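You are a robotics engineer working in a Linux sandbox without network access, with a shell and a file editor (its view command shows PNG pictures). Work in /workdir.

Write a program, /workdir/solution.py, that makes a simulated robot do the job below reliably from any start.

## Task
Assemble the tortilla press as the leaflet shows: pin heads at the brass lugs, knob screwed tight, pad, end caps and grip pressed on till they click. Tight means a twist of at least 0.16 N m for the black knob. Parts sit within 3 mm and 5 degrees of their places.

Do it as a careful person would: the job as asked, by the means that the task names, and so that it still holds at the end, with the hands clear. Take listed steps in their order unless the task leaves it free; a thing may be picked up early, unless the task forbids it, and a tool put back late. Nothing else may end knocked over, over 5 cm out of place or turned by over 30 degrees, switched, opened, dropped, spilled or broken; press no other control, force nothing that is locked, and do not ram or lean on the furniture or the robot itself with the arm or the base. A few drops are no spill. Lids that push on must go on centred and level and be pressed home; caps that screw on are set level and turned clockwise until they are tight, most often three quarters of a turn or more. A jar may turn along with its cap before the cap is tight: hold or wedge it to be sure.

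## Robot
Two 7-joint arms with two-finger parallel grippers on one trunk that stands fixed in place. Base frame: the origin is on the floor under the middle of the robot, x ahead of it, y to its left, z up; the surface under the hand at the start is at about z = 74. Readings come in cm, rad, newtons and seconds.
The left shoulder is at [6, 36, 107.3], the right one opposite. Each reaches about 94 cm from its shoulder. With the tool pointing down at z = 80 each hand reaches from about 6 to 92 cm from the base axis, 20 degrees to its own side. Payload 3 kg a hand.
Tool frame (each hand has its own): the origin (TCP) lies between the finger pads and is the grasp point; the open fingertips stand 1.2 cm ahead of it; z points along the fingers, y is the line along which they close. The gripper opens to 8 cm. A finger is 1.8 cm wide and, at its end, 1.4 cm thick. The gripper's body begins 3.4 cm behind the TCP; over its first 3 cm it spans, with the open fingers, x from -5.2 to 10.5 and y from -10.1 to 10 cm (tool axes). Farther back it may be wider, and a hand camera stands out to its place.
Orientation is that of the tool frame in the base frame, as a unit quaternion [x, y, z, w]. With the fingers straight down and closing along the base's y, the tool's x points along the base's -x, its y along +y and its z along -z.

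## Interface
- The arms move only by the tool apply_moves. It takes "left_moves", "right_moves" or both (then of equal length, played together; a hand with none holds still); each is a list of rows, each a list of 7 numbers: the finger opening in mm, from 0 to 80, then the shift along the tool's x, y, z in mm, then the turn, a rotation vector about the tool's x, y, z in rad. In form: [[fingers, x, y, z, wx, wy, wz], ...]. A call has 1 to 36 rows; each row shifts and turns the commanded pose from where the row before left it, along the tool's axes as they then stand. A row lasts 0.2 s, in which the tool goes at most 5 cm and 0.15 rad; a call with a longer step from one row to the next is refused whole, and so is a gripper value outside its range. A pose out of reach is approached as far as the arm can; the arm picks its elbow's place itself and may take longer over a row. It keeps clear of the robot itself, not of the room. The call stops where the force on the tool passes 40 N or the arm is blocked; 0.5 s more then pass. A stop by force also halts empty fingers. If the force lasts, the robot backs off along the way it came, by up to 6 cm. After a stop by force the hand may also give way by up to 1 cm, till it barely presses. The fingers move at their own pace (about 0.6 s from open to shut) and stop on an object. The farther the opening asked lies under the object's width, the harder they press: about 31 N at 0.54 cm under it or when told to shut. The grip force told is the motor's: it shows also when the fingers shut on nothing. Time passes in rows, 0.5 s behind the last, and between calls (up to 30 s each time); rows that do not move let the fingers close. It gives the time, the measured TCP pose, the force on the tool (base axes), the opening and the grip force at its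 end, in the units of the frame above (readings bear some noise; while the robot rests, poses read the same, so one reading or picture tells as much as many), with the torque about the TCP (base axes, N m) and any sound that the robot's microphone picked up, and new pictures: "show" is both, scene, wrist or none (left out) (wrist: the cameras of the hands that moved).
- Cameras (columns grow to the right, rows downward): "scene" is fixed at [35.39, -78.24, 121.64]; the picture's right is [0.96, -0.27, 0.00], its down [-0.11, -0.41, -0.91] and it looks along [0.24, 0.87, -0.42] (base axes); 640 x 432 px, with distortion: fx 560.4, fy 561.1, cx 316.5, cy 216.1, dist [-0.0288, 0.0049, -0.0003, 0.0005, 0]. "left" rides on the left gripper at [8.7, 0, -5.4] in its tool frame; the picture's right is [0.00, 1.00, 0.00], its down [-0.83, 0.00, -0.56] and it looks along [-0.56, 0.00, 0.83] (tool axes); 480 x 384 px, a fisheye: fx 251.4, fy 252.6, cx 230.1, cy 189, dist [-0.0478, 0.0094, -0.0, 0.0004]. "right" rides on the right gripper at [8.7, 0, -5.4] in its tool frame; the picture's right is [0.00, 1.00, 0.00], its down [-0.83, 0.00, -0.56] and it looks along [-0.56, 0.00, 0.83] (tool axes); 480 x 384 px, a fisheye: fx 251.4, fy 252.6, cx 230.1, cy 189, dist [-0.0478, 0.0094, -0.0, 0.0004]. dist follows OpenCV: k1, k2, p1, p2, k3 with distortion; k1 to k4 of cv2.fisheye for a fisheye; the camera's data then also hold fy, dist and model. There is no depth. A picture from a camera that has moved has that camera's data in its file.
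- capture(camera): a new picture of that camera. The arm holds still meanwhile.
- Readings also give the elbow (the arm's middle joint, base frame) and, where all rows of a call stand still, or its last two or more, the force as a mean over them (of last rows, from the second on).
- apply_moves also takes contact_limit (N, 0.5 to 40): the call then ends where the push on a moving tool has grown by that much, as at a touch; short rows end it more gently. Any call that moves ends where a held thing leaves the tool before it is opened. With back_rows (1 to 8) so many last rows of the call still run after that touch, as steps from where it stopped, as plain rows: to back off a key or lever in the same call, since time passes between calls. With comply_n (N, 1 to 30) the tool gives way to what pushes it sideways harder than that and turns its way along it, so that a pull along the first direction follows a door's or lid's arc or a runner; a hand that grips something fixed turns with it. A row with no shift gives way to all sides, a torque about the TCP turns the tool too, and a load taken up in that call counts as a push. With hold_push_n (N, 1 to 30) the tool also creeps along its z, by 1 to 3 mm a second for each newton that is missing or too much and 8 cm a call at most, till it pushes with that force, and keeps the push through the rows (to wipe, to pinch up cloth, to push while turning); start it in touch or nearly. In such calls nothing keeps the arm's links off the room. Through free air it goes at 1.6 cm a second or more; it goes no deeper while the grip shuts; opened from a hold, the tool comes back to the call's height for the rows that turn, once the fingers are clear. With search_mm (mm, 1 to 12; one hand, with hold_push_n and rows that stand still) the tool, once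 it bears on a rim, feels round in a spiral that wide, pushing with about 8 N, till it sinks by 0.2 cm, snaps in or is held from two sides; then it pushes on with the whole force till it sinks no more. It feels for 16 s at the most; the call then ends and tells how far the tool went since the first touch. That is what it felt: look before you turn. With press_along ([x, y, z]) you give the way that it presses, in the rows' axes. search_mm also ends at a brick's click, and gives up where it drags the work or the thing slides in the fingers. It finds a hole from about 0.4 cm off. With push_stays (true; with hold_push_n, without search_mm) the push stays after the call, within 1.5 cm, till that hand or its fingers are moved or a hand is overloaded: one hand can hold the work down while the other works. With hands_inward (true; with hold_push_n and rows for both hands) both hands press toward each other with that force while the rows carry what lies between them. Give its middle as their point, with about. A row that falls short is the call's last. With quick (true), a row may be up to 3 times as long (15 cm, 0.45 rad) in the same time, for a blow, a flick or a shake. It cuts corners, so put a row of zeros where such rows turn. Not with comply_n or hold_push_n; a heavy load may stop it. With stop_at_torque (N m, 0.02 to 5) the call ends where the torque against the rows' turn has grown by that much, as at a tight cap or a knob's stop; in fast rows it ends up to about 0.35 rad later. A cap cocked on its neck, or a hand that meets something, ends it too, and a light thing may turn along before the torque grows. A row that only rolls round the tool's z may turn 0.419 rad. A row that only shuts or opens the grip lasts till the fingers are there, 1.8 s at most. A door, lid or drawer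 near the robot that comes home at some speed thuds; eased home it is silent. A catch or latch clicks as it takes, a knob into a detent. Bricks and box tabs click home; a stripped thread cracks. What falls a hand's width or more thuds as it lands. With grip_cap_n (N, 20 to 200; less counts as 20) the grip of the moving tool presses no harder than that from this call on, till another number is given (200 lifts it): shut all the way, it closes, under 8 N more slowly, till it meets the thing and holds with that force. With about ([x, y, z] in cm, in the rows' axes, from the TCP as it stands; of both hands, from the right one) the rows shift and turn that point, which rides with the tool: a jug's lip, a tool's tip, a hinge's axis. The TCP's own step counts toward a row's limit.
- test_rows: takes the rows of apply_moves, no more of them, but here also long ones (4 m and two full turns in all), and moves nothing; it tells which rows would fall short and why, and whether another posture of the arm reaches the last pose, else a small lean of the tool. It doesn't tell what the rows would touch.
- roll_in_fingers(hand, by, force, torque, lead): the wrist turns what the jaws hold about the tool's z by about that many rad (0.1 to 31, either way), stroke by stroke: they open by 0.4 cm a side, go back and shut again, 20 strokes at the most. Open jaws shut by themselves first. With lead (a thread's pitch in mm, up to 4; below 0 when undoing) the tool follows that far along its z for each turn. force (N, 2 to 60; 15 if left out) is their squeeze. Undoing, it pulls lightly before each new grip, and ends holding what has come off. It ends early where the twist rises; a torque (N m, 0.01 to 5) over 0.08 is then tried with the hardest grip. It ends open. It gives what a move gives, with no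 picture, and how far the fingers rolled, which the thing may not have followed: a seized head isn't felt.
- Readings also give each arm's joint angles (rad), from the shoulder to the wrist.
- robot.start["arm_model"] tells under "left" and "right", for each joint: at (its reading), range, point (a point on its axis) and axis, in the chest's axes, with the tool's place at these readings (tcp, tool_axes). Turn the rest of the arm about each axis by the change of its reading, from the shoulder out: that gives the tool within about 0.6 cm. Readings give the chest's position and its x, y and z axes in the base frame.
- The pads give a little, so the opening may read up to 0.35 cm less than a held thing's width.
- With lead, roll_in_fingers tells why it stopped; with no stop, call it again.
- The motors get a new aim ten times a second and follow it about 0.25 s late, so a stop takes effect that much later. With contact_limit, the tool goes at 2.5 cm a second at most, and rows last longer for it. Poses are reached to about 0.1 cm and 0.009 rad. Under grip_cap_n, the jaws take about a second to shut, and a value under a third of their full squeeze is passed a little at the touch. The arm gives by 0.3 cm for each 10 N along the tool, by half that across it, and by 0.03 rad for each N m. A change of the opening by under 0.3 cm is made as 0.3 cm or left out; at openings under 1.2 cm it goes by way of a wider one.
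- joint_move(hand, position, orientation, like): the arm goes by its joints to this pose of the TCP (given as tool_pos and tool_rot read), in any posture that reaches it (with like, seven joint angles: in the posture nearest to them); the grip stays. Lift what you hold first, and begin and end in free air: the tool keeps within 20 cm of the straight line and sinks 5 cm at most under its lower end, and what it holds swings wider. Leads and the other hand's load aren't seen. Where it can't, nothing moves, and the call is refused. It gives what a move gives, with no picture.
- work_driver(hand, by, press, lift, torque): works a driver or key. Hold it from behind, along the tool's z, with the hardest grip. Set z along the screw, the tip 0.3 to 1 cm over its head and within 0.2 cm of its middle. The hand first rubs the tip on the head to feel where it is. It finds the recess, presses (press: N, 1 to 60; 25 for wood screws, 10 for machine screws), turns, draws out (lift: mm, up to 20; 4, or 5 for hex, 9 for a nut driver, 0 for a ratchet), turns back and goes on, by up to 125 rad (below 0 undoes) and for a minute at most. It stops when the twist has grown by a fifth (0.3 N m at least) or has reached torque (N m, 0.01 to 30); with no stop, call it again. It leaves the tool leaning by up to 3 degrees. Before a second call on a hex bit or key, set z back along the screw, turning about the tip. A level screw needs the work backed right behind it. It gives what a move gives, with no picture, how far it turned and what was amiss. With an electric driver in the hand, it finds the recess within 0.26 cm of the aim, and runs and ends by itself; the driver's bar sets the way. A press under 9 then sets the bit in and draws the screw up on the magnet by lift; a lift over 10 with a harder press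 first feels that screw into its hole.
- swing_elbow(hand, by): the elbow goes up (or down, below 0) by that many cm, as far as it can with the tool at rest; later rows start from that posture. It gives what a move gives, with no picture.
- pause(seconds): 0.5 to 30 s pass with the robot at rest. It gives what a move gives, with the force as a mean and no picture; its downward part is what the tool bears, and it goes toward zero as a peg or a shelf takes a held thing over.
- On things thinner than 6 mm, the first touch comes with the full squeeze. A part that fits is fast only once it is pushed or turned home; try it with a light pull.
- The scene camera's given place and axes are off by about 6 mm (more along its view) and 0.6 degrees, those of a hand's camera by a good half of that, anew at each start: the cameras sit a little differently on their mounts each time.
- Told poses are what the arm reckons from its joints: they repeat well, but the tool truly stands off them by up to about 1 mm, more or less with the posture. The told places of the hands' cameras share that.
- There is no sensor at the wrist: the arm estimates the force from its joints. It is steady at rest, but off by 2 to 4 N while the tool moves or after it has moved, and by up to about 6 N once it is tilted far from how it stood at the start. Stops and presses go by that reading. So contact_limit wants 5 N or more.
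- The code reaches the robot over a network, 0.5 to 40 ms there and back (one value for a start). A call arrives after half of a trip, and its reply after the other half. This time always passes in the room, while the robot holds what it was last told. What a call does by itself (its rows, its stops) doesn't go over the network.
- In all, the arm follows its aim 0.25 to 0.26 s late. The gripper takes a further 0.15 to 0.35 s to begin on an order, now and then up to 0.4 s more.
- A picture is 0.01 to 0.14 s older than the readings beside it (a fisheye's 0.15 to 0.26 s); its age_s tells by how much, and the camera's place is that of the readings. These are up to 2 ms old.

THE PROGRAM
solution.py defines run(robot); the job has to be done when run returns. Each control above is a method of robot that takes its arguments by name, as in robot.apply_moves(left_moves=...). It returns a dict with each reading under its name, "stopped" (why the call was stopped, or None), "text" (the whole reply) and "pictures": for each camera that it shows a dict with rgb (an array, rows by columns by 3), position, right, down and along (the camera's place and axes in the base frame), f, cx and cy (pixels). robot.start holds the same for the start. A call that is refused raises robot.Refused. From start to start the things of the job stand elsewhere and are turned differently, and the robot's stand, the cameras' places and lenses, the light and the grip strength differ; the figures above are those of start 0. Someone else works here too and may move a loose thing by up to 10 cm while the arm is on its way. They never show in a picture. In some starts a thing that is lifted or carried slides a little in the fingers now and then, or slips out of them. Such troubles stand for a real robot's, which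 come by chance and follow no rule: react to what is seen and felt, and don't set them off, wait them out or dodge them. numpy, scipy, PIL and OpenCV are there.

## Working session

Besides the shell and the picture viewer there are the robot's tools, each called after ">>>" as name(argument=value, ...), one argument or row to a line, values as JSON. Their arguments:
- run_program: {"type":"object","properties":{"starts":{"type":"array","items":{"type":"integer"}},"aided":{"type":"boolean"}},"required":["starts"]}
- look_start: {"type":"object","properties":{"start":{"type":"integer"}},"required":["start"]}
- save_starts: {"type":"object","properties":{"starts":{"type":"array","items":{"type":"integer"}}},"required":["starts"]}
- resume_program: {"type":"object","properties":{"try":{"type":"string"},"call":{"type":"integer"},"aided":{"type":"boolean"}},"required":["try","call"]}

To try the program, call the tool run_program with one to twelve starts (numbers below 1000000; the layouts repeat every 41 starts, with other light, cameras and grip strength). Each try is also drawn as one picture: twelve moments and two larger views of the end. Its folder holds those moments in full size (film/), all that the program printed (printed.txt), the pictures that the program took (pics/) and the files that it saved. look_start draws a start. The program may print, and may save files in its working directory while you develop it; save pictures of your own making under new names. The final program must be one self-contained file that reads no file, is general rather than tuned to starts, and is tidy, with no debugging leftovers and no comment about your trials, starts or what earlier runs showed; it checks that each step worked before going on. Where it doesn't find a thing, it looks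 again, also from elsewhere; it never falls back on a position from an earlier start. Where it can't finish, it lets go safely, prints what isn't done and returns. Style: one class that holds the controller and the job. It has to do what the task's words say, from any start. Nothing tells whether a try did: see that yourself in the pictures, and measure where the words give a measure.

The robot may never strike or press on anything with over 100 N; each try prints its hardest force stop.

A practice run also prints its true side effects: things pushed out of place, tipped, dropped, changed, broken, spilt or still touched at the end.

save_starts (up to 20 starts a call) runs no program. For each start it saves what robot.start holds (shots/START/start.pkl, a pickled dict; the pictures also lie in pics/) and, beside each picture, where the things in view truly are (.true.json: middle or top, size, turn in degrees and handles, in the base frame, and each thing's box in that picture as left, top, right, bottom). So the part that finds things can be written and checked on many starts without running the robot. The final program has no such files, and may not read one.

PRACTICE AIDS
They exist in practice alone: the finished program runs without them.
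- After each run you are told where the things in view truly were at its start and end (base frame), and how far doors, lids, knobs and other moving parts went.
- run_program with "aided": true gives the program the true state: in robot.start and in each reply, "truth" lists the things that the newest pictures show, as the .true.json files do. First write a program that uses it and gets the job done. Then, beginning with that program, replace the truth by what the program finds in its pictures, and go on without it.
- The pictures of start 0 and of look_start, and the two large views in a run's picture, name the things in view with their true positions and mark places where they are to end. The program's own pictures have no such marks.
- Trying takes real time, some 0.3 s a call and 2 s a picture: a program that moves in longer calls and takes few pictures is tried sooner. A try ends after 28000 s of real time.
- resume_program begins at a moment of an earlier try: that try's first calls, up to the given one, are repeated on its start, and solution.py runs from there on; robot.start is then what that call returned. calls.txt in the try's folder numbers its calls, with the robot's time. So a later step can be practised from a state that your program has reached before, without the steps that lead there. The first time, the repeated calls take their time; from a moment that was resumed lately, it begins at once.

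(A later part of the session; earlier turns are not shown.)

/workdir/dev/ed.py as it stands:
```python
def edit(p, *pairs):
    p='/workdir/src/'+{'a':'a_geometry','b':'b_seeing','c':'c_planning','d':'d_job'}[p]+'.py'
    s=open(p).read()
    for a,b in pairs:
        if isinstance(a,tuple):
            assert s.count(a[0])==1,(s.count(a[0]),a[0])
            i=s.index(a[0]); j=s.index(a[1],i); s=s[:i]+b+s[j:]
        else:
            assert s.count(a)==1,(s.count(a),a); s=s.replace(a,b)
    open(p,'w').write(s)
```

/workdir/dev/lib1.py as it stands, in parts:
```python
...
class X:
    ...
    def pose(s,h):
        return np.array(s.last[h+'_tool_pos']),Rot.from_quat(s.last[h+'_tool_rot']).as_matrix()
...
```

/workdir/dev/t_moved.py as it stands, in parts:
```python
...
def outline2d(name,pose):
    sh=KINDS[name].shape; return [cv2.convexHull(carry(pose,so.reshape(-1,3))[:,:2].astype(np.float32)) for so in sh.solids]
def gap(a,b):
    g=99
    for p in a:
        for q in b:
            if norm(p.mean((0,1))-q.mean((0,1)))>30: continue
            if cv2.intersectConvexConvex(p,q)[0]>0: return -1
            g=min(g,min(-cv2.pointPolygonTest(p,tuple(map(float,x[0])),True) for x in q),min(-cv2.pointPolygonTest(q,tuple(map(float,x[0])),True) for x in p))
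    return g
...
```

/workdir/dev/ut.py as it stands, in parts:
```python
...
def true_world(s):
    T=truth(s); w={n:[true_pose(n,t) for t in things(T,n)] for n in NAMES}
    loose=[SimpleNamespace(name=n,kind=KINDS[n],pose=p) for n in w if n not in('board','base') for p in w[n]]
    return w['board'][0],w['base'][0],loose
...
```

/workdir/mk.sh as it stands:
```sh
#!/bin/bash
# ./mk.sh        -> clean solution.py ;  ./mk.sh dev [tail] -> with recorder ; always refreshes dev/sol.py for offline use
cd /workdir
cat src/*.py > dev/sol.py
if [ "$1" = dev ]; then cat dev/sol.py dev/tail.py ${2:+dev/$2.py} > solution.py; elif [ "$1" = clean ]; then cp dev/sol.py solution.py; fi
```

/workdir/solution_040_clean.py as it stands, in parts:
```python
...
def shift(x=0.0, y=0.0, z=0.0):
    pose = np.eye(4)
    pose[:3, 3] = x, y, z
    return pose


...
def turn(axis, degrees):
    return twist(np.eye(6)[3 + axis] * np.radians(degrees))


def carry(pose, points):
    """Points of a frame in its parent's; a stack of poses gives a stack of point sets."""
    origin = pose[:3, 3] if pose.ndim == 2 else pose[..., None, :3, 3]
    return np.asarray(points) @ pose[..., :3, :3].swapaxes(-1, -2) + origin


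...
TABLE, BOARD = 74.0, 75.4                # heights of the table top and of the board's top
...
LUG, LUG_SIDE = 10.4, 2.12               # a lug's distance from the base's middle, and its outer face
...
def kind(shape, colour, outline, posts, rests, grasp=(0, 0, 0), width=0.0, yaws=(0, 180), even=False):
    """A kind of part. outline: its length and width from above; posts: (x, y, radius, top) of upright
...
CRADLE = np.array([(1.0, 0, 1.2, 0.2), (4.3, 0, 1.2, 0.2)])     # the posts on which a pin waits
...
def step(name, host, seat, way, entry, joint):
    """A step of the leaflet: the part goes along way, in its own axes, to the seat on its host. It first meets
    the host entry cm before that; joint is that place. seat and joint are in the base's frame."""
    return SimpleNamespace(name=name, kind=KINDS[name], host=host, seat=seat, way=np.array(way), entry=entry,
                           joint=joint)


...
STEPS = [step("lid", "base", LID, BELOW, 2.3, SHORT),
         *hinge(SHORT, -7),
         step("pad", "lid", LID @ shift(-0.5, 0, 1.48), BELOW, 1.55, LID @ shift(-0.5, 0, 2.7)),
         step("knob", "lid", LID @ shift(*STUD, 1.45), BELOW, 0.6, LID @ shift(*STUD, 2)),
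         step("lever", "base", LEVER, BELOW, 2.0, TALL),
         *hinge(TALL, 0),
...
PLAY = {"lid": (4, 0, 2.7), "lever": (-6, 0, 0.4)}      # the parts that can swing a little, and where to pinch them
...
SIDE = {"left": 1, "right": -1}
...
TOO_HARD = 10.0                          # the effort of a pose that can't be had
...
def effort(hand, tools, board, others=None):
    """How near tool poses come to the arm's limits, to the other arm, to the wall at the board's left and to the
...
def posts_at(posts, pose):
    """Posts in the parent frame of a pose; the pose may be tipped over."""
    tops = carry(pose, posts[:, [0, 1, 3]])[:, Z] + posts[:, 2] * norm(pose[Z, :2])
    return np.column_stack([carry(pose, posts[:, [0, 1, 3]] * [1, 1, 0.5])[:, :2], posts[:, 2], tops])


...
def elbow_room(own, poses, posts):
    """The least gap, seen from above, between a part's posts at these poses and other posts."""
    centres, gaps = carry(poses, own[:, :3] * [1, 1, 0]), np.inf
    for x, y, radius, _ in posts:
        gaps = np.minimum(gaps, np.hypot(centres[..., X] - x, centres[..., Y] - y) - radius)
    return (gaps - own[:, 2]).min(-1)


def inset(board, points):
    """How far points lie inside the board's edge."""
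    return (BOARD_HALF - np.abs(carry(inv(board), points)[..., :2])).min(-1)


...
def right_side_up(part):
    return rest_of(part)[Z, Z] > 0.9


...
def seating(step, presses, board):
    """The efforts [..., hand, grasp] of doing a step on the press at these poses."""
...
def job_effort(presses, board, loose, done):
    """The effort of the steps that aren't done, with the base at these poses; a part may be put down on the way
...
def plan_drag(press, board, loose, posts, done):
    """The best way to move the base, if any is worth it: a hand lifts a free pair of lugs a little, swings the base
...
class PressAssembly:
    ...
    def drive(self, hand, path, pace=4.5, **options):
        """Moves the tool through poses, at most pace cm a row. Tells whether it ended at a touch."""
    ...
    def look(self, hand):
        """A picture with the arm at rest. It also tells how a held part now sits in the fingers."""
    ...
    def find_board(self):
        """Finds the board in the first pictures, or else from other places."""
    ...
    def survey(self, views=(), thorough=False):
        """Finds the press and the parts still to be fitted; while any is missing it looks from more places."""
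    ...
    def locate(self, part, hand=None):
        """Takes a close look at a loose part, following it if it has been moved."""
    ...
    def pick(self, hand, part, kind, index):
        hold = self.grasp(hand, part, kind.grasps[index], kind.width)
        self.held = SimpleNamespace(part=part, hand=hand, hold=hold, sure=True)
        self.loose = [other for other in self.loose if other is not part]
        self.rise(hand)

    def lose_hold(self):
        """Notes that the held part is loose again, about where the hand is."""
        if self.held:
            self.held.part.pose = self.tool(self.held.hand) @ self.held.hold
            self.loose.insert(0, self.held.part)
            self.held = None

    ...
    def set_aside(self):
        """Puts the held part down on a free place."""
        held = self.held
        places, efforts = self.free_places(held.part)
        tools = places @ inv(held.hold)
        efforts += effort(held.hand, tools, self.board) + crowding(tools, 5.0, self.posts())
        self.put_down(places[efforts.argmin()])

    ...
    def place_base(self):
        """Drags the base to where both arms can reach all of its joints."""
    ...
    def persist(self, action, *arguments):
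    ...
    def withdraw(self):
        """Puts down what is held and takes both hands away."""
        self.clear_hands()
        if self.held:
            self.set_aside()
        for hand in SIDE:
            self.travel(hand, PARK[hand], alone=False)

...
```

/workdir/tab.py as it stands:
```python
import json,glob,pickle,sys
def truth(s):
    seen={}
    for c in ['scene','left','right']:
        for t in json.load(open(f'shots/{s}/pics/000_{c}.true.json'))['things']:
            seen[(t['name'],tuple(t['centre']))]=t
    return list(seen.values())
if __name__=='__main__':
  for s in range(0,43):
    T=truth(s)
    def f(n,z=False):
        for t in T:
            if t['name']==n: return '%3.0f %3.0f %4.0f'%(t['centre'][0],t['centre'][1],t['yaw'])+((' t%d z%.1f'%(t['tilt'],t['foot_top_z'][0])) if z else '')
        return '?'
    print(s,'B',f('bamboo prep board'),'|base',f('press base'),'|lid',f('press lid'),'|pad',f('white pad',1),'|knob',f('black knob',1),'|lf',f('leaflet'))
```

```bash
cd /workdir && (echo "DROP = [0]"; cat dev/x_drop.py; cat <<'EOF'

def dev_run(job):
    job.survey(job.find_board())
    job.cradles = [posts_at(CRADLE, part.pose) for part in job.loose if part.name == "pin"]
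    for hand in SIDE: job.persist(job.calibrate, hand)
    try:
        job.persist(job.do_step, 0); print('lid on')
    except RuntimeError as e: print('LID FAILED', e)
    def roll():
        part = next(p for p in job.loose if p.name == 'lever')
        job.locate(part); pose = part.pose
        job.pick('right', part, part.kind, int(np.argmin(effort('right', pose @ part.kind.grasps, job.board))))
        sign = 1 if pose[Y, Y] > 0 else -1
        job.drive('right', [shift(z=7) @ pose @ turn(X, sign * 58) @ inv(job.held.hold)], 1.0)
        job.drive('right', [shift(z=5.5) @ pose @ turn(X, sign * 58) @ inv(job.held.hold)], 0.3, contact_limit=6)
        job.fingers['right'] = 6.0
        try: job.drive('right', [job.aim['right']] * 5)
        except RuntimeError: pass
        job.lose_hold(); job.fallen.add('lever'); job.drive('right', [shift(z=12) @ pose @ part.kind.grasps[int(np.argmin(effort('right', pose @ part.kind.grasps, job.board)))]], 2); job.look('right')
        print([(t['centre'], t['yaw'], t['tilt']) for t in _S.truth if t['name'] == 'press lever'])
    job.persist(roll)
    try:
        job.persist(job.take, STEPS[5]); job.set_aside(); print('lever taken')
    except RuntimeError as e: print('LEVER FAILED', e)
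    job.withdraw()
EOF
) > dev/x_roll.py; ./mk.sh dev x_roll
```

```text
(no output)
```

>>> run_program(
  starts=[3,12,19,24,33,39],
  aided=true,
)

```text
start 3: the program ran to its end; ended at 445 s after 206 calls; force stops 0; side effects: none; picture: runs/041_start3/film.png
truly, at the start (base frame, cm): press base middle [63.3, -6.3, 79.3], turned -89.0 degrees; press lid middle [64.2, 13.8, 76.9], turned -93.0 degrees; press lever middle [62.4, -41.8, 76.2], turned -89.0 degrees; steel pin middle [49.1, -27.8, 77.0], turned -179.0 degrees; steel pin middle [55.6, -27.7, 77.0], turned -179.0 degrees; white pad middle [47.2, 1.6, 76.3], turned -39.0 degrees; black knob middle [46.9, 21.2, 76.8], turned 94.0 degrees; wooden grip middle [69.1, -34.7, 76.7], turned -89.0 degrees; black end cap middle [64.6, -21.4, 76.2], turned 90.0 degrees; black end cap middle [70.7, -26.8, 76.2], turned 90.0 degrees; bamboo prep board middle [61.3, -6.3, 75.5], turned -89.0 degrees
truly, at the end (base frame, cm): press base middle [58.7, -8.7, 79.3], turned -73.0 degrees; press lid middle [57.2, -9.1, 79.3], turned -73.0 degrees; press lever middle [57.7, -40.4, 76.2], turned -109.0 degrees; steel pin middle [49.1, -27.8, 77.0], turned -179.0 degrees; steel pin middle [55.6, -27.7, 77.0], turned -179.0 degrees; white pad middle [47.2, 1.6, 76.3], turned -39.0 degrees; black knob middle [46.9, 21.2, 76.8], turned 94.0 degrees; wooden grip middle [69.0, -34.7, 76.7], turned -89.0 degrees; black end cap middle [64.6, -21.4, 76.2], turned 90.0 degrees; black end cap middle [70.7, -26.8, 76.2], turned 90.0 degrees
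lid on
[([62.5, -40.8, 76.2], -88.0, 90)]
lever taken
setbacks: ['test drop']

start 12: the program ran to its end; ended at 382 s after 187 calls; force stops 0; side effects: none; picture: runs/041_start12/film.png
truly, at the start (base frame, cm): press base middle [61.0, -0.5, 79.3], turned -100.0 degrees; press lid middle [74.3, 25.1, 76.9], turned -104.0 degrees; press lever middle [66.3, -36.5, 76.2], turned -92.0 degrees; steel pin middle [53.8, -21.7, 77.0], turned 178.0 degrees; steel pin middle [60.3, -22.0, 77.0], turned 178.0 degrees; white pad middle [55.8, 14.5, 76.3], turned -92.0 degrees; black knob middle [47.6, 26.1, 75.5], turned -93.0 degrees; wooden grip middle [73.3, -29.8, 76.7], turned -92.0 degrees; black end cap middle [69.6, -16.2, 76.2], turned 88.0 degrees; black end cap middle [75.4, -21.9, 76.2], turned 88.0 degrees; bamboo prep board middle [67.2, -1.0, 75.5], turned -92.0 degrees
truly, at the end (base frame, cm): press base middle [60.2, -3.0, 79.3], turned -116.0 degrees; press lid middle [58.9, -2.4, 79.3], turned -115.0 degrees; press lever middle [65.9, -35.3, 76.2], turned 68.0 degrees; steel pin middle [53.8, -21.7, 77.0], turned 178.0 degrees; steel pin middle [60.3, -22.0, 77.0], turned 178.0 degrees; white pad middle [55.8, 14.5, 76.3], turned -92.0 degrees; black knob middle [47.6, 26.1, 75.5], turned -93.0 degrees; wooden grip middle [73.3, -29.8, 76.7], turned -92.0 degrees; black end cap middle [69.6, -16.2, 76.2], turned 88.0 degrees; black end cap middle [75.4, -21.9, 76.2], turned 88.0 degrees
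lid on
[([66.4, -36.5, 76.2], -86.0, 90)]
lever taken
setbacks: ['test drop']

start 19: the program ran to its end; ended at 527 s after 263 calls; force stops 0; side effects: none; picture: runs/041_start19/film.png
truly, at the start (base frame, cm): press base middle [64.5, -2.4, 79.3], turned -101.0 degrees; press lid middle [61.7, 31.5, 76.9], turned 92.0 degrees; press lever middle [61.0, -38.5, 76.2], turned -90.0 degrees; steel pin middle [47.9, -24.3, 77.0], turned -180.0 degrees; steel pin middle [54.4, -24.3, 77.0], turned -180.0 degrees; white pad middle [44.4, 1.0, 76.3], turned -72.0 degrees; black knob middle [45.9, 25.8, 76.8], turned 84.0 degrees; wooden grip middle [67.7, -31.5, 76.7], turned -90.0 degrees; black end cap middle [63.5, -18.1, 76.2], turned 89.0 degrees; black end cap middle [69.5, -23.6, 76.2], turned 89.0 degrees; bamboo prep board middle [60.5, -3.0, 75.5], turned -90.0 degrees
truly, at the end (base frame, cm): press base middle [62.0, -8.0, 79.3], turned -116.0 degrees; press lid middle [60.6, -7.3, 79.3], turned -116.0 degrees; press lever middle [54.7, -37.0, 76.2], turned -109.0 degrees; steel pin middle [42.4, -24.4, 77.0], turned 175.0 degrees; steel pin middle [48.9, -25.3, 77.0], turned 177.0 degrees; white pad middle [40.9, 1.0, 76.3], turned -77.0 degrees; black knob middle [44.3, 25.6, 76.8], turned 80.0 degrees; wooden grip middle [61.7, -33.2, 76.7], turned -94.0 degrees; black end cap middle [55.2, -27.1, 76.2], turned 106.0 degrees; black end cap middle [64.5, -27.1, 76.2], turned 123.0 degrees
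lid on
[([54.6, -39.4, 76.2], -91.0, 90)]
lever taken
setbacks: ['test drop']

start 24: the program ran to its end; ended at 1869 s after 783 calls; force stops 0; side effects: none; picture: runs/041_start24/film.png
truly, at the start (base frame, cm): press base middle [66.4, 12.2, 79.3], turned 40.0 degrees; press lid middle [64.0, 40.9, 76.9], turned 95.0 degrees; press lever middle [61.1, -26.2, 76.2], turned -90.0 degrees; steel pin middle [47.9, -12.0, 77.0], turned -180.0 degrees; steel pin middle [54.4, -12.0, 77.0], turned -180.0 degrees; white pad middle [44.0, 23.4, 76.3], turned -15.0 degrees; black knob middle [42.8, 44.2, 76.8], turned -156.0 degrees; wooden grip middle [67.8, -19.2, 76.7], turned -90.0 degrees; black end cap middle [63.5, -5.8, 76.2], turned 89.0 degrees; black end cap middle [69.5, -11.3, 76.2], turned 89.0 degrees; bamboo prep board middle [60.4, 9.3, 75.5], turned -90.0 degrees
truly, at the end (base frame, cm): press base middle [50.9, 3.7, 79.3], turned -20.0 degrees; press lid middle [50.4, 2.2, 79.3], turned -20.0 degrees; press lever middle [48.7, -24.7, 76.2], turned -153.0 degrees; steel pin middle [47.9, -12.0, 77.0], turned -180.0 degrees; steel pin middle [54.4, -12.0, 77.0], turned -180.0 degrees; white pad middle [44.0, 23.4, 76.3], turned -14.0 degrees; black knob middle [42.8, 44.2, 76.8], turned -156.0 degrees; wooden grip middle [67.8, -19.2, 76.7], turned -90.0 degrees; black end cap middle [63.5, -5.8, 76.2], turned 92.0 degrees; black end cap middle [69.5, -11.3, 76.2], turned 92.0 degrees
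lid on
[([61.4, -24.3, 76.2], -114.0, 90)]
LEVER FAILED the lever had to be searched for
setbacks: ["the lid isn't where it was", 'test drop', 'the lever had to be searched for', 'the lever had to be searched for', 'the lever had to be searched for', 'the lever had to be searched for', 'the lever had to be searched for', 'the lever had to be searched for', 'the lever had to be searched for', 'the lever had to be searched for']

start 33: the program ran to its end; ended at 409 s after 199 calls; force stops 0; side effects: none; picture: runs/041_start33/film.png
truly, at the start (base frame, cm): press base middle [73.2, -1.0, 79.3], turned 160.0 degrees; press lid middle [75.8, 26.5, 76.9], turned 169.0 degrees; press lever middle [65.9, -40.1, 76.2], turned -92.0 degrees; steel pin middle [53.3, -25.3, 77.0], turned 178.0 degrees; steel pin middle [59.8, -25.6, 77.0], turned 178.0 degrees; white pad middle [52.5, 14.8, 76.3], turned -86.0 degrees; black knob middle [56.4, 41.7, 75.6], turned 178.0 degrees; wooden grip middle [72.9, -33.3, 76.7], turned -92.0 degrees; black end cap middle [69.1, -19.8, 76.2], turned 87.0 degrees; black end cap middle [74.9, -25.5, 76.2], turned 87.0 degrees; bamboo prep board middle [66.7, -4.6, 75.5], turned -92.0 degrees
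truly, at the end (base frame, cm): press base middle [59.8, -3.8, 79.3], turned -125.0 degrees; press lid middle [58.7, -2.9, 79.3], turned -126.0 degrees; press lever middle [65.3, -38.7, 76.2], turned 68.0 degrees; steel pin middle [53.3, -25.3, 77.0], turned 178.0 degrees; steel pin middle [59.8, -25.6, 77.0], turned 178.0 degrees; white pad middle [52.5, 14.8, 76.3], turned -86.0 degrees; black knob middle [56.4, 41.7, 75.6], turned 178.0 degrees; wooden grip middle [72.9, -33.3, 76.7], turned -92.0 degrees; black end cap middle [69.1, -19.8, 76.2], turned 87.0 degrees; black end cap middle [74.9, -25.5, 76.2], turned 87.0 degrees
lid on
[([65.9, -39.5, 76.2], -92.0, 90)]
lever taken
setbacks: ['test drop']

start 39: the program ran to its end; ended at 413 s after 200 calls; force stops 0; side effects: none; picture: runs/041_start39/film.png
truly, at the start (base frame, cm): press base middle [62.2, 5.5, 79.3], turned -96.0 degrees; press lid middle [64.8, 37.0, 76.9], turned 5.0 degrees; press lever middle [68.0, -26.9, 76.2], turned -90.0 degrees; steel pin middle [54.8, -12.7, 77.0], turned -180.0 degrees; steel pin middle [61.3, -12.7, 77.0], turned -180.0 degrees; white pad middle [51.4, 23.6, 76.3], turned 18.0 degrees; black knob middle [50.9, 35.9, 76.8], turned -173.0 degrees; wooden grip middle [74.7, -19.9, 76.7], turned -90.0 degrees; black end cap middle [70.4, -6.5, 76.2], turned 91.0 degrees; black end cap middle [76.4, -12.0, 76.2], turned 91.0 degrees; bamboo prep board middle [67.3, 8.6, 75.5], turned -90.0 degrees
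truly, at the end (base frame, cm): press base middle [54.4, 3.5, 79.3], turned -172.0 degrees; press lid middle [54.2, 5.0, 79.3], turned -172.0 degrees; press lever middle [67.4, -25.4, 76.2], turned 70.0 degrees; steel pin middle [54.8, -12.7, 77.0], turned -180.0 degrees; steel pin middle [61.3, -12.7, 77.0], turned -180.0 degrees; white pad middle [51.4, 23.5, 76.3], turned 18.0 degrees; black knob middle [50.9, 35.8, 76.8], turned -173.0 degrees; wooden grip middle [74.7, -19.9, 76.7], turned -90.0 degrees; black end cap middle [70.4, -6.5, 76.2], turned 92.0 degrees; black end cap middle [76.4, -12.0, 76.2], turned 92.0 degrees
lid on
[([68.5, -26.9, 76.2], -88.0, 90)]
lever taken
setbacks: ['test drop']
```

```bash
cd /workdir && grep -H "LANDED\|roll_over" runs/041*/log.txt | cut -c1-120 | uniq | head -30; grep -H "find lever" runs/041_start{3,12,19,33,39}/log.txt | cut -c6-130 | awk -F: '{l[$1]=$0} END{for(k in l) print l[k]}'; n=$(grep -n "pick right lever" runs/041_start24/log.txt | head -1 | cut -d: -f1); sed -n "$n,\$p" runs/041_start24/log.txt | grep -v "joint t" | cut -c1-150 | head -50
```

```text
runs/041_start12/log.txt: LANDED lid [-0.27 16.72  1.5 ] tilt 0
runs/041_start19/log.txt: LANDED lid [ 2.28 10.83  3.4 ] tilt 11
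runs/041_start24/log.txt: LANDED lid [17.1   7.77  2.3 ] tilt 6
runs/041_start24/log.txt:> roll_over lever @214
runs/041_start3/log.txt: LANDED lid [ 7.69 14.06  2.8 ] tilt 8
runs/041_start33/log.txt: LANDED lid [-3.21 17.01  2.6 ] tilt 8
runs/041_start39/log.txt: LANDED lid [-8.16 12.54  2.9 ] tilt 9
041_start33/log.txt: find lever v033 | share 0.59 at [ 65.98 -39.45  76.2 ] h -2 up 1.00 err [ 0.08  0.05 -0.  ] dyaw 0.1 til
041_start39/log.txt: find lever v036 | share 0.61 at [ 68.53 -26.91  76.2 ] h 2 up 1.00 err [ 0.03 -0.01 -0.  ] dyaw -0.3 til
041_start12/log.txt: find lever v033 | share 0.68 at [ 66.53 -36.45  76.2 ] h 4 up 1.00 err [ 0.13  0.05 -0.  ] dyaw 0.3 tilt
041_start3/log.txt: find lever v037 | share 0.63 at [ 59.66 -40.28  76.2 ] h -19 up 1.00 err [-0.04  0.02 -0.  ] dyaw -0.3 ti
041_start19/log.txt: find lever v044 | share 0.65 at [ 54.77 -39.34  76.2 ] h -1 up 1.00 err [ 0.17  0.06 -0.  ] dyaw 0.0 til
> pick right lever @197
 track lever ['v040'] share 0.72 err [-0.09 -0.03 -0.  ] dyaw 0.4 tilt 90
 .201 r apply {'contact_limit': 9} at [ 64.03 -26.17  76.76] F [-1.5, 0.6, 0.9] op 3.04
 fingers r 0.0 1.58
.205 r apply {'contact_limit': 6} at [ 64.23 -26.68  82.  ] F [1.3, 0.6, -1.1] op 1.58
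> place_base @208
> locate lever @208
 find lever v043 | share 0.55 at [ 61.46 -24.33  76.2 ] h -131 up -0.00 err [ 0.06 -0.03 -0.  ] dyaw 26.5 tilt 90
> roll_over lever @214
 > move_aside lever @214
  > pick right lever @214
   track lever ['v044'] share 0.74 err [ 0.11  0.02 -0.  ] dyaw 26.6 tilt 90
   .220 r apply {'contact_limit': 9} at [ 61.77 -24.28  76.9 ] F [-0.3, 0.8, 1.1] op 3.1
   fingers r 0.0 1.58
  > put_down @222
   hold v045 share 0.64 [ -2.74  -0.55   0.78 -89.94   0.23   0.15] err [ 0.09  0.01 -0.04] dyaw -2.8 tilt 90
   .227 r apply {'contact_limit': 6} at [ 49.04 -24.59  76.9 ] F [-1.9, 2.5, 2.6] op 1.58 stopped in row 17 (right hand): the force on the tool change
   fingers r 2.5 2.48
   .229 r apply {'contact_limit': 7} at [ 48.91 -24.64  80.38] F [-1.5, 1.0, -0.4] op 2.48
> locate lever @229
 find lever v047 | share 0.56 at [ 48.65 -24.77  76.2 ] h -74 up -0.00 err [-0.05 -0.07 -0.  ] dyaw 83.1 tilt 90
 find lever v049 | share 0.57 at [ 48.68 -24.72  76.2 ] h 115 up -0.00 err [-0.02 -0.02 -0.  ] dyaw 83.0 tilt 90
 find lever v051 | share 0.55 at [ 48.67 -24.73  76.2 ] h 115 up -0.00 err [-0.03 -0.03 -0.  ] dyaw 83.0 tilt 90
 > survey @249
  find press v054 | share 0.56 at [50.86  3.62 75.4 ] h 70 up 1.00 err [-0.04 -0.08  0.01] dyaw 0.2 tilt 0
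  find lever v054 | share 0.51 at [ 48.7 -24.7  76.2] h -115 up -0.00 err [-0.  0. -0.] dyaw 82.8 tilt 90
  find grip v054 | share 0.73 at [ 67.85 -19.14  76.7 ] h -0 up 1.00 err [ 0.06  0.06 -0.  ] dyaw -0.2 tilt 90
  find knob v054 | share 0.59 at [42.81 44.16 75.4 ] h 180 up 1.00 err [ 0.01 -0.04 -0.02] dyaw -114.2 tilt 0
  find pad v054 | share 0.62 at [43.96 23.35 75.4 ] h -108 up 1.00 err [-0.04 -0.05 -0.  ] dyaw 175.9 tilt 0
  find pin v054 | share 0.53 at [ 47.92 -14.35  77.  ] h 89 up 1.00 err [ 0.06 -0.03 -0.  ] dyaw 179.2 tilt 90 | share 0.45 at [ 54.87 -14.48  76.3 ] 
  find cap v054 | share 0.55 at [63.4  -5.77 76.2 ] h 99 up 1.00 err [-0.1   0.04 -0.  ] dyaw -83.0 tilt 90 | share 0.53 at [ 69.46 -11.22  76.2 ] h 9
 !! SETBACK the lever had to be searched for
> recover @267
 > locate press @267
  find press v056 | share 0.63 at [50.85  3.58 75.4 ] h 70 up 1.00 err [-0.05 -0.12  0.  ] dyaw 0.1 tilt 0
 measure lid ['v055', 'v056'] share 0.62 misfit [-0.11 -0.04 -0.    0.    0.    0.08] err [-0.07 -0.05 -0.  ] dyaw 0.1 tilt 0
 press ['v055', 'v056'] share 0.65 at [50.86  3.69] 70.0 err [-0.04 -0.01  0.  ] dyaw 0.0 tilt 0
> place_base @278
> locate lever @278
 find lever v058 | share 0.56 at [ 48.67 -24.77  76.2 ] h -77 up -0.00 err [-0.03 -0.07 -0.  ] dyaw 82.9 tilt 90
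 find lever v060 | share 0.56 at [ 48.63 -24.76  76.2 ] h 133 up -0.00 err [-0.07 -0.06 -0.  ] dyaw 83.0 tilt 90
 find lever v062 | share 0.51 at [ 48.66 -24.75  76.2 ] h 121 up -0.00 err [-0.04 -0.05 -0.  ] dyaw 82.9 tilt 90
 > survey @303
  find press v065 | share 0.55 at [50.87  3.6  75.4 ] h 70 up 1.00 err [-0.03 -0.1   0.  ] dyaw 0.4 tilt 0
  find lever v065 | share 0.51 at [ 48.71 -24.69  76.2 ] h -106 up -0.00 err [ 0.01  0.01 -0.  ] dyaw 82.9 tilt 90
  find grip v065 | share 0.73 at [ 67.86 -19.14  76.7 ] h -0 up 1.00 err [ 0.08  0.06 -0.  ] dyaw -0.2 tilt 90
  find knob v065 | share 0.62 at [42.79 44.18 75.4 ] h 20 up 1.00 err [-0.01 -0.02 -0.02] dyaw 86.0 tilt 0
  find pad v065 | share 0.69 at [43.99 23.38 75.4 ] h -104 up 1.00 err [-0.01 -0.02 -0.  ] dyaw -179.8 tilt 0
  find pin v065 | share 0.55 at [ 47.97 -14.38  77.  ] h 91 up 1.00 err [ 0.05 -0.05 -0.  ] dyaw -179.5 tilt 90 | share 0.46 at [ 54.48 -14.4   77.  ]
  find cap v065 | share 0.54 at [63.4 -5.8 76.2] h -81 up 1.00 err [-0.09 -0.01 -0.  ] dyaw 97.0 tilt 90 | share 0.54 at [ 69.49 -11.21  76.2 ] h -82 
```

```bash
cd /workdir && sed -n '/TESTDROP/,$p' runs/041_start19/log.txt | grep -v "joint t\|short_by" | cut -c1-160 | head -60
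```

```text
 TESTDROP lid from [2.6  9.87]
 .86 l apply {} at [61.49  2.68 88.68] F [-2.0, 0.2, -0.1] op 3.09 heard: thud
 LANDED lid [ 2.28 10.83  3.4 ] tilt 11
 !! SETBACK test drop
> recover @88
 > locate press @88
  find press v018 | share 0.75 at [62.19 -5.48 75.4 ] h 19 up 1.00 err [-0.01  0.02  0.01] dyaw -0.6 tilt 0
 press ['v017', 'v018'] share 0.64 at [62.16 -5.51] 19.3 err [-0.04 -0.01  0.01] dyaw -0.7 tilt 0
> do_step 0 lid @99
 > place_base @99
  track press ['v019'] share 0.68 err [-0.07  0.18  0.01] dyaw -1.6 tilt 0
  .105 r apply {'contact_limit': 9} at [72.06 -2.06 80.12] F [1.0, -0.5, 2.0] op 5.71
  fingers r 0.0 4.32
  .107 r apply {'contact_limit': 25} at [ 63.85 -25.78  80.42] F [8.4, 4.7, -4.2] op 4.39
  .108 r apply {'contact_limit': 25} at [ 68.57 -13.1   80.36] F [4.3, -6.7, -3.0] op 4.28
  .109 r apply {'contact_limit': 25} at [ 68.94 -12.45  80.36] F [-0.4, -6.7, -0.7] op 4.28
  .110 r apply {'contact_limit': 15} at [ 68.96 -12.38  80.37] F [-3.6, -7.1, 3.3] op 4.28
  fingers r 6.3 6.29
  .112 r apply {'contact_limit': 7} at [ 68.95 -12.19  83.74] F [-0.3, -0.4, 0.1] op 6.29
  > locate press @112
   find press v021 | share 0.81 at [60.02 -8.05 75.4 ] h -26 up 1.00 err [0.02 0.05 0.01] dyaw -0.0 tilt 0
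  press ['v020', 'v021'] share 0.69 at [60.01 -8.06] -26.0 err [0.01 0.04 0.01] dyaw -0.0 tilt 0
  track press ['v022'] share 0.70 err [-0.09 -0.08  0.01] dyaw -0.1 tilt 0
  .127 l apply {'contact_limit': 9} at [50.56 -3.58 77.34] F [-0.7, -0.3, 0.2] op 5.78
  fingers l 0.0 4.28
  .129 l apply {'contact_limit': 25} at [52.58 -3.52 77.52] F [-0.1, -0.7, -6.0] op 4.28
  .130 l apply {'contact_limit': 15} at [52.59 -3.46 77.37] F [-1.9, 0.9, 0.2] op 4.28
  fingers l 6.3 6.29
  .132 l apply {'contact_limit': 7} at [52.57 -3.46 80.92] F [-0.7, 0.8, -1.4] op 6.29
  > locate press @132
   find press v024 | share 0.81 at [62.08 -7.99 75.4 ] h -26 up 1.00 err [-0.02  0.01  0.01] dyaw -0.1 tilt 0
  press ['v023', 'v024'] share 0.70 at [62.09 -7.99] -26.1 err [-0.01  0.01  0.01] dyaw -0.1 tilt 0
 > locate lid @143
  find lid v026 | share 0.64 at [63.27 11.9  75.4 ] h 83 up 1.00 err [-0.03 -0.01 -0.  ] dyaw -0.3 tilt 0
  find lid v028 | share 0.66 at [63.2  11.86 75.4 ] h 83 up 1.00 err [-0.1  -0.05 -0.  ] dyaw -0.4 tilt 0
 > pick right lid @160
  track lid ['v029'] share 0.70 err [ 0.    0.04 -0.  ] dyaw -0.1 tilt 0
  .169 r apply {'contact_limit': 9} at [63.25 11.37 77.63] F [0.7, -0.2, 1.5] op 3.06
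  fingers r 0.0 1.6
 > line_up lid @171
  hold v030 share 0.73 [ 0.01  0.02 -0.08 -0.06 -0.36  0.12] err [-0.02  0.02  0.03] dyaw -0.1 tilt 0
  press ['v030'] share 0.64 at [62.11 -7.99] -26.1 err [0.01 0.01 0.01] dyaw -0.1 tilt 0
  .179 r apply {'contact_limit': 9} at [61.56 -7.75 83.49] F [0.4, 0.8, -3.9] op 1.6
  hold v031 share 0.73 [ 0.    0.01 -0.07 -0.04 -0.16  0.19] err [ 0.02  0.06 -0.01] dyaw -0.3 tilt 0
  press ['v030', 'v031'] share 0.68 at [62.09 -7.99] -26.2 err [-0.01  0.01  0.01] dyaw -0.2 tilt 0
 > lower lid @183
  .185 r apply {'contact_limit': 7} at [61.67 -7.81 80.04] F [-0.5, -1.6, -5.4] op 1.6 stopped in row 20 (right hand): the force on the tool changed by as much 
 fingers r 2.3 2.31
 .187 r apply {'contact_limit': 7} at [61.66 -7.8  83.56] F [-0.1, -0.4, -0.5] op 2.31
 > inspect lid @187
  press ['v032', 'v033'] share 0.68 at [62.06 -8.  ] -26.0 err [0.06 0.   0.01] dyaw 0.0 tilt 0
  measure lid ['v032', 'v033'] share 0.68 misfit [ 0.19 -0.   -0.    0.    0.   -0.19] err [-0.03 -0.01 -0.  ] dyaw -0.2 tilt 0
 > set_right lid @195
  press ['v034'] share 0.62 at [62.04 -7.96] -26.0 err [0.04 0.04 0.01] dyaw -0.0 tilt 0
  measure lid ['v034'] share 0.65 misfit [ 0.25  0.01 -0.    0.    0.   -0.13] err [0.01 0.01 0.  ] dyaw -0.2 tilt 0
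  .201 r apply {'contact_limit': 9} at [65.86 -9.85 80.51] F [-0.3, -0.3, 1.8] op 4.01
  fingers r 0.0 1.6
  .203 r apply {'contact_limit': 9} at [65.64 -9.73 80.52] F [0.8, -0.8, 1.4] op 1.6
  fingers r 2.5 2.48
  .205 r apply {'contact_limit': 7} at [65.6  -9.73 84.04] F [-0.6, -0.8, -0.5] op 2.48
```

```bash
cd /workdir && ./py - <<'EOF'
from ed import edit
edit('a',
('''def heading(pose):
    return np.degrees(np.arctan2(-pose[..., 0, 1], pose[..., 1, 1]))


def azimuth(way):
    return np.degrees(np.arctan2(way[..., Y], way[..., X]))
''','''def azimuth(way):
    return np.degrees(np.arctan2(way[..., Y], way[..., X]))


def heading(pose):
    """A pose's turn about the vertical: by its y axis, unless that stands upright."""
    return np.where(np.abs(pose[..., Z, Y]) < 0.9, azimuth(pose[..., Y]) - 90, azimuth(pose[..., X]))
'''))
edit('c',
('''        footing, room = inset(board, (poses @ foot)[..., :3, 3]), elbow_room(own, poses, posts)
        barred = room < min(2.0, room.flat[0] - 0.1)
        barred |= footing < np.where(first + second, 1.0, min(1.0, footing.flat[0]))
''','''        footing = inset(board, (poses @ foot)[..., :3, 3])
        barred = footing < np.where(first + second, 1.0, min(1.0, footing.flat[0]))
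        for room in (elbow_room(own, poses, [post]) for post in posts):
            barred |= room < min(2.0, room.flat[0] - 0.1)
'''))
edit('d',
('''        if step.name in PLAY or seating(step, self.press.pose, self.board).min() > TOO_HARD:
''','''        if step.name in PLAY.keys() - self.fallen or seating(step, self.press.pose, self.board).min() > TOO_HARD:
'''))
EOF
cat > dev/x_roll2.py <<'EOF'

def dev_run(job):
    job.survey(job.find_board())
    job.cradles = [posts_at(CRADLE, part.pose) for part in job.loose if part.name == "pin"]
    for hand in SIDE: job.persist(job.calibrate, hand)
    job.place_base()
    def roll():
        for tilt in (70, 80, 65, 75, 80):
            part = next(p for p in job.loose if p.name == 'lever')
            job.locate(part); pose = part.pose
            if not right_side_up(part): return print('rolled')
            grasp = part.kind.grasps[int(np.argmin(effort('right', pose @ part.kind.grasps, job.board)))]
            job.pick('right', part, SimpleNamespace(grasps=[grasp], width=part.kind.width), 0)
            sign = 1 if pose[Y, Y] > 0 else -1
            job.drive('right', [shift(z=11) @ pose @ inv(job.held.hold), shift(z=11) @ pose @ turn(X, sign * tilt) @ inv(job.held.hold)], 1.0)
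            job.fingers['right'] = 4.0
            try: job.drive('right', [job.aim['right']] * 4)
            except RuntimeError: pass
            job.lose_hold(); job.fallen.add('lever')
            job.drive('right', [job.aim['right'] @ shift(z=-6), shift(z=14) @ pose @ grasp], 3); part.pose = pose
    job.persist(roll)
    try:
        job.persist(job.take, STEPS[5]); job.set_aside(); print('lever taken')
    except RuntimeError as e: print('LEVER FAILED', e)
    job.withdraw()
TRIES = 5
EOF
./mk.sh dev x_roll2; time ./py dev/t5.py "range(41)" 1 7 | grep -c BAD
```

```text
1
real	0m33.658s
user	0m33.643s
sys	0m0.160s
```

>>> run_program(
  starts=[24,39,12],
  aided=true,
)

```text
start 24: the program ran to its end; ended at 580 s after 291 calls; force stops 0; side effects: none; picture: runs/042_start24/film.png
truly, at the start (base frame, cm): press base middle [66.4, 12.2, 79.3], turned 40.0 degrees; press lid middle [64.0, 40.9, 76.9], turned 95.0 degrees; press lever middle [61.1, -26.2, 76.2], turned -90.0 degrees; steel pin middle [47.9, -12.0, 77.0], turned -180.0 degrees; steel pin middle [54.4, -12.0, 77.0], turned -180.0 degrees; white pad middle [44.0, 23.4, 76.3], turned -15.0 degrees; black knob middle [42.8, 44.2, 76.8], turned -156.0 degrees; wooden grip middle [67.8, -19.2, 76.7], turned -90.0 degrees; black end cap middle [63.5, -5.8, 76.2], turned 89.0 degrees; black end cap middle [69.5, -11.3, 76.2], turned 89.0 degrees; bamboo prep board middle [60.4, 9.3, 75.5], turned -90.0 degrees
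truly, at the end (base frame, cm): press base middle [50.8, 7.4, 79.3], turned -34.0 degrees; press lid middle [64.0, 40.9, 76.9], turned 95.0 degrees; press lever middle [61.6, -21.7, 76.2], turned 94.0 degrees; steel pin middle [47.9, -12.0, 77.0], turned -180.0 degrees; steel pin middle [54.4, -12.0, 77.0], turned -180.0 degrees; white pad middle [44.0, 23.4, 76.3], turned -15.0 degrees; black knob middle [42.8, 44.2, 76.8], turned -156.0 degrees; wooden grip middle [67.8, -18.6, 76.7], turned -79.0 degrees; black end cap middle [63.5, -5.8, 76.2], turned 91.0 degrees; black end cap middle [69.5, -11.3, 76.2], turned 91.0 degrees; bamboo prep board middle [60.3, 9.2, 75.5], turned -90.0 degrees; short stadium wall middle [77.0, -59.5, 77.7], turned 0.0 degrees; leaflet middle [96.0, 5.6, 87.3], turned -85.0 degrees
oll
    job.pick('right', part, SimpleNamespace(grasps=[grasp], width=part.kind.width), 0)
    ~~~~~~~~^^^^^^^^^^^^^^^^^^^^^^^^^^^^^^^^^^^^^^^^^^^^^^^^^^^^^^^^^^^^^^^^^^^^^^^^^^
  File "solution.py", line 1620, in g
    try: return f(self, *a, **k)
                ~^^^^^^^^^^^^^^^
  File "solution.py", line 1164, in pick
    hold = self.grasp(hand, part, kind.grasps[index], kind.width)
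  File "solution.py", line 1159, in grasp
    self.close_on(hand, part.pose @ grasp, width)
    ~~~~~~~~~~~~~^^^^^^^^^^^^^^^^^^^^^^^^^^^^^^^^
  File "solution.py", line 1150, in close_on
    raise RuntimeError("the fingers met something on the way down")
RuntimeError: the fingers met something on the way down

setbacks: ['the fingers met something on the way down', 'the fingers met something on the way down', 'the fingers met something on the way down', 'the fingers met something on the way down', 'the fingers met something on the way down']

start 39: the program ran to its end; ended at 388 s after 169 calls; force stops 0; side effects: none; picture: runs/042_start39/film.png
truly, at the start (base frame, cm): press base middle [62.2, 5.5, 79.3], turned -96.0 degrees; press lid middle [64.8, 37.0, 76.9], turned 5.0 degrees; press lever middle [68.0, -26.9, 76.2], turned -90.0 degrees; steel pin middle [54.8, -12.7, 77.0], turned -180.0 degrees; steel pin middle [61.3, -12.7, 77.0], turned -180.0 degrees; white pad middle [51.4, 23.6, 76.3], turned 18.0 degrees; black knob middle [50.9, 35.9, 76.8], turned -173.0 degrees; wooden grip middle [74.7, -19.9, 76.7], turned -90.0 degrees; black end cap middle [70.4, -6.5, 76.2], turned 91.0 degrees; black end cap middle [76.4, -12.0, 76.2], turned 91.0 degrees; bamboo prep board middle [67.3, 8.6, 75.5], turned -90.0 degrees
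truly, at the end (base frame, cm): press base middle [60.9, 9.2, 79.3], turned -127.0 degrees; press lid middle [64.8, 37.0, 76.9], turned 5.0 degrees; press lever middle [57.5, -25.4, 76.2], turned -90.0 degrees; steel pin middle [54.8, -12.7, 77.0], turned -180.0 degrees; steel pin middle [61.3, -12.7, 77.0], turned -180.0 degrees; white pad middle [51.4, 23.6, 76.3], turned 18.0 degrees; black knob middle [50.9, 35.9, 76.8], turned -173.0 degrees; wooden grip middle [74.7, -19.7, 76.7], turned -90.0 degrees; black end cap middle [70.4, -6.5, 76.2], turned 91.0 degrees; black end cap middle [76.4, -12.0, 76.2], turned 91.0 degrees
rolled
lever taken
setbacks: []

start 12: the program ran to its end; ended at 486 s after 252 calls; force stops 0; side effects: tp grip is still touched; picture: runs/042_start12/film.png
truly, at the start (base frame, cm): press base middle [61.0, -0.5, 79.3], turned -100.0 degrees; press lid middle [74.3, 25.1, 76.9], turned -104.0 degrees; press lever middle [66.3, -36.5, 76.2], turned -92.0 degrees; steel pin middle [53.8, -21.7, 77.0], turned 178.0 degrees; steel pin middle [60.3, -22.0, 77.0], turned 178.0 degrees; white pad middle [55.8, 14.5, 76.3], turned -92.0 degrees; black knob middle [47.6, 26.1, 75.5], turned -93.0 degrees; wooden grip middle [73.3, -29.8, 76.7], turned -92.0 degrees; black end cap middle [69.6, -16.2, 76.2], turned 88.0 degrees; black end cap middle [75.4, -21.9, 76.2], turned 88.0 degrees; bamboo prep board middle [67.2, -1.0, 75.5], turned -92.0 degrees
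truly, at the end (base frame, cm): press base middle [60.1, -3.0, 79.3], turned -115.0 degrees; press lid middle [74.3, 25.1, 76.9], turned -104.0 degrees; press lever middle [67.0, -32.2, 76.2], turned 94.0 degrees; steel pin middle [53.8, -21.7, 77.0], turned 178.0 degrees; steel pin middle [60.3, -22.0, 77.0], turned 178.0 degrees; white pad middle [55.8, 14.5, 76.3], turned -92.0 degrees; black knob middle [47.6, 26.1, 75.5], turned -93.0 degrees; wooden grip middle [73.4, -29.3, 76.7], turned -87.0 degrees; black end cap middle [69.6, -16.2, 76.2], turned 88.0 degrees; black end cap middle [75.4, -21.9, 76.2], turned 88.0 degrees; bamboo prep board middle [67.2, -1.0, 75.5], turned -92.0 degrees; short stadium wall middle [82.0, -69.5, 77.7], turned 0.0 degrees; leaflet middle [102.7, -6.8, 87.3], turned -95.0 degrees
oll
    job.pick('right', part, SimpleNamespace(grasps=[grasp], width=part.kind.width), 0)
    ~~~~~~~~^^^^^^^^^^^^^^^^^^^^^^^^^^^^^^^^^^^^^^^^^^^^^^^^^^^^^^^^^^^^^^^^^^^^^^^^^^
  File "solution.py", line 1620, in g
    try: return f(self, *a, **k)
                ~^^^^^^^^^^^^^^^
  File "solution.py", line 1164, in pick
    hold = self.grasp(hand, part, kind.grasps[index], kind.width)
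  File "solution.py", line 1159, in grasp
    self.close_on(hand, part.pose @ grasp, width)
    ~~~~~~~~~~~~~^^^^^^^^^^^^^^^^^^^^^^^^^^^^^^^^
  File "solution.py", line 1150, in close_on
    raise RuntimeError("the fingers met something on the way down")
RuntimeError: the fingers met something on the way down

setbacks: ['the fingers met something on the way down', 'the fingers met something on the way down', 'the fingers met something on the way down', 'the fingers met something on the way down', 'the fingers met something on the way down']
```

```bash
cd /workdir && sed -n '/roll_over/,$p' runs/042_start39/log.txt | grep -v "joint t" | cut -c1-150 | head -36; for s in 7 8 9; do ./py dev/t5.py "range(41)" 2 $s | grep BAD; done
```

```text
> roll_over lever @111
 > move_aside lever @111
  > pick right lever @111
   track lever ['v023'] share 0.76 err [ 0.03 -0.03 -0.  ] dyaw 90.5 tilt 90
   .116 r apply {'contact_limit': 9} at [ 67.72 -24.67  76.87] F [0.0, 0.3, -0.9] op 3.08
   fingers r 0.0 1.56
  > put_down @118
   hold v024 share 0.67 [ -2.7   -0.56   0.76 -89.75   0.51   0.3 ] err [ 0.01  0.03 -0.02] dyaw -7.6 tilt 90
   .123 r apply {'contact_limit': 6} at [ 55.73 -25.33  76.87] F [1.2, 1.5, -2.1] op 1.56 stopped in row 17 (right hand): the force on the tool change
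   fingers r 2.5 2.47
   .125 r apply {'contact_limit': 7} at [ 55.66 -25.36  80.43] F [-1.3, 1.1, -3.9] op 2.47
> locate lever @125
 find lever v026 | share 0.63 at [ 55.44 -25.45  76.2 ] h 20 up 0.00 err [ 0.04 -0.05 -0.  ] dyaw 83.4 tilt 90
> roll_over lever @131
 track lever ['v027'] share 0.65 err [-0.02 -0.07 -0.  ] dyaw 83.1 tilt 90
 .137 r apply {'contact_limit': 9} at [ 46.51 -28.6   76.45] F [-1.1, 2.4, -2.2] op 2.57
 fingers r 0.0 0.99
 .139 r apply {'contact_limit': 15} at [ 46.64 -28.81  76.78] F [-0.1, 2.2, -3.0] op 0.99
 fingers r 2.9 2.89
 .141 r apply {'contact_limit': 7} at [ 47.18 -30.57  79.78] F [-2.6, 2.5, -2.0] op 2.89
> locate lever @141
 find lever v029 | share 0.65 at [ 55.81 -26.31  76.2 ] h 20 up 1.00 err [ 0.01 -0.01 -0.  ] dyaw -0.3 tilt 90
> pick right lever @149
 track lever ['v030'] share 0.82 err [-0.1  -0.04 -0.  ] dyaw -0.5 tilt 90
 .156 r apply {'contact_limit': 9} at [ 58.61 -25.26  76.85] F [-0.6, 1.4, -0.9] op 3.04
 fingers r 0.0 1.56
> put_down @158
 hold v031 share 0.63 [ 0.03 -0.01  0.24 -0.01  0.13 -0.18] err [-0.08 -0.08 -0.2 ] dyaw -0.5 tilt 90
 .161 r apply {'contact_limit': 6} at [ 60.4  -25.44  76.83] F [-1.7, 2.0, 0.5] op 1.56
 fingers r 2.5 2.47
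 .163 r apply {'contact_limit': 7} at [ 60.34 -25.46  80.32] F [-2.1, 1.4, -2.9] op 2.47
> withdraw @163
 fingers r 2.9 2.87
 .165 r apply {'contact_limit': 7} at [ 60.34 -25.46  83.77] F [-0.2, 1.2, -1.3] op 2.87
calls 169 views 31 clock 387.8 real 427
```

```bash
cd /workdir && ./py dev/t5.py "range(41)" 1 7 | grep BAD; for s in 11 12; do ./py dev/t5.py "range(41)" 4 $s | grep BAD & done; wait
```

```text
  BAD 6  S(73,-6,-30)e21  . . . . . . . BADcap(0,14) rel room 4.0 inset [16.89  1.08]
```

```bash
cd /workdir && cat > dev/_t.py <<'EOF'
from ut import *
board,press,loose=true_world(6); posts=np.vstack([posts_at(p.kind.posts,p.pose) for p in loose])
print(press[:2,3],heading(press),job_effort(press,board,loose,0))
p=plan_drag(press,board,loose,posts,0); print(p[0],p[1][0,3],[(*np.round(q[:2,3]),round(float(heading(q)))) for q in p[2]],job_effort(p[2][-1],board,loose,0))
for dx in (-.4,0,.2,.4,.8):
    P=shift(73+dx,-6,BOARD)@turn(Z,-30); p=plan_drag(P,board,loose,posts,0)
    print(dx,inset(board,carry(P,(LUG,0,0))),job_effort(P,board,loose,0),p and (p[0],p[1][0,3],len(p[2]),job_effort(p[2][-1],board,loose,0)))
EOF
./py dev/_t.py
```

```text
[69.9 -7. ] -14.0 44.74036727268421
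right -10.4 [(np.float64(70.0), np.float64(-7.0), -14), (np.float64(70.0), np.float64(-10.0), 1), (np.float64(68.0), np.float64(-10.0), 1), (np.float64(66.0), np.float64(-10.0), 1), (np.float64(64.0), np.float64(-10.0), 1)] 28.554052131951703
-0.4 1.693335800641833 20.00293003615033 None
0 1.2933358006418274 20.47127663111732 ('left', np.float64(-10.4), 5, np.float64(18.294104761519115))
0.2 1.0933358006418388 20.793177294733574 None
0.4 0.8933358006418217 24.204250792681012 None
0.8 0.49333580064184446 24.874590116218997 ('left', np.float64(-10.4), 2, np.float64(19.798662553368892))
```

```bash
cd /workdir && ./py - <<'EOF'
from ed import edit
edit('c',
('def plan_drag(press, board, loose, posts, done):','def plan_drag(press, board, loose, posts, done, margin=2.0):'),
('''    These end early in a long pull, as the lugs creep in the fingers."""''','''    These end early in a long pull, as the lugs creep in the fingers. A base that is hemmed in may pass other
    things more closely."""'''),
('barred |= room < min(2.0, room.flat[0] - 0.1)','barred |= room < min(margin, room.flat[0] - 0.1)'),
('''    return plan
''','''    if plan is None and least > TOO_HARD and margin > 1:
        return plan_drag(press, board, loose, posts, done, 0.7)
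    return plan
'''))
EOF
./mk.sh lib; ./py dev/_t.py | tail -5; ./py dev/t5.py "[6]" 40 1 | grep BAD; 
cat > dev/t6.py <<'EOF'
# planner after somebody has moved the base (or the lid) by 5..10 cm
import sys; a=sys.argv[1:]; sys.argv=['x','1','1']
from t_moved import *
def one6(s):
    rng=np.random.default_rng(s+100*int(a[1])); out=[]
    for rep in range(int(a[0])):
        board,press,loose=true_world(s); oth=[h for p in loose for h in outline2d(p.name,p.pose)]
        for _ in range(200):
            t=rng.uniform(0,6.283); P=shift(*rng.uniform(5,10)*np.array([np.cos(t),np.sin(t)]))@press@turn(Z,rng.uniform(-5,5))
            g=gap(outline2d('base',P),oth)
            if g>.5 and inset(board,carry(P,[(-LUG,0,0),(LUG,0,0)])).min()>1: break
        else: continue
        p0=P; posts=np.vstack([posts_at(p.kind.posts,p.pose) for p in loose]); tr=''
        for k in range(7):
            p=plan_drag(P,board,loose,posts,0)
            if p is None: break
            pull=sum(abs(heading(inv(x)@y))<1 and (inv(x)@y)[0,3] for x,y in zip(p[2],p[2][1:]))
            P=p[2][-1]@shift(-pull*rng.uniform(0,.2))@shift(*rng.normal(0,.4,2))@turn(Z,rng.normal(0,2)); tr+='T' if p[1][0,3]>0 else 'S'
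        e=job_effort(P,board,loose,0); seat=[seating(st,P,board).min()>TOO_HARD for st in STEPS]
        out.append((e>10,any(seat),'%d from (%.0f,%.0f,%.0f) gap %.1f %s to (%.0f,%.0f,%.0f) e%.0f %s'%(s,*p0[:2,3],heading(p0),g,tr,*P[:2,3],heading(P),e,[k for k,x in enumerate(seat) if x])))
    return out
with Pool(2) as p: R=sum(p.map(one6,range(41),1),[])
print(len(R),'hard',sum(r[0] for r in R),'seat infeasible',sum(r[1] for r in R)); print('\n'.join(r[2] for r in R if r[1]))
EOF
time ./py dev/t6.py 5 1
```

```text
-0.4 1.693335800641833 20.00293003615033 ('left', np.float64(-10.4), 10, np.float64(16.386705406309005))
0 1.2933358006418274 20.47127663111732 ('left', np.float64(-10.4), 5, np.float64(18.294104761519115))
0.2 1.0933358006418388 20.793177294733574 ('left', np.float64(-10.4), 10, np.float64(16.69390661011262))
0.4 0.8933358006418217 24.204250792681012 ('left', np.float64(-10.4), 3, np.float64(19.33743208846467))
0.8 0.49333580064184446 24.874590116218997 ('left', np.float64(-10.4), 2, np.float64(19.798662553368892))
205 hard 0 seat infeasible 0

real	1m46.982s
user	3m29.564s
sys	0m1.391s
```

```bash
cd /workdir && ./mk.sh dev && cp -r src src_043
```

```text
(no output)
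```

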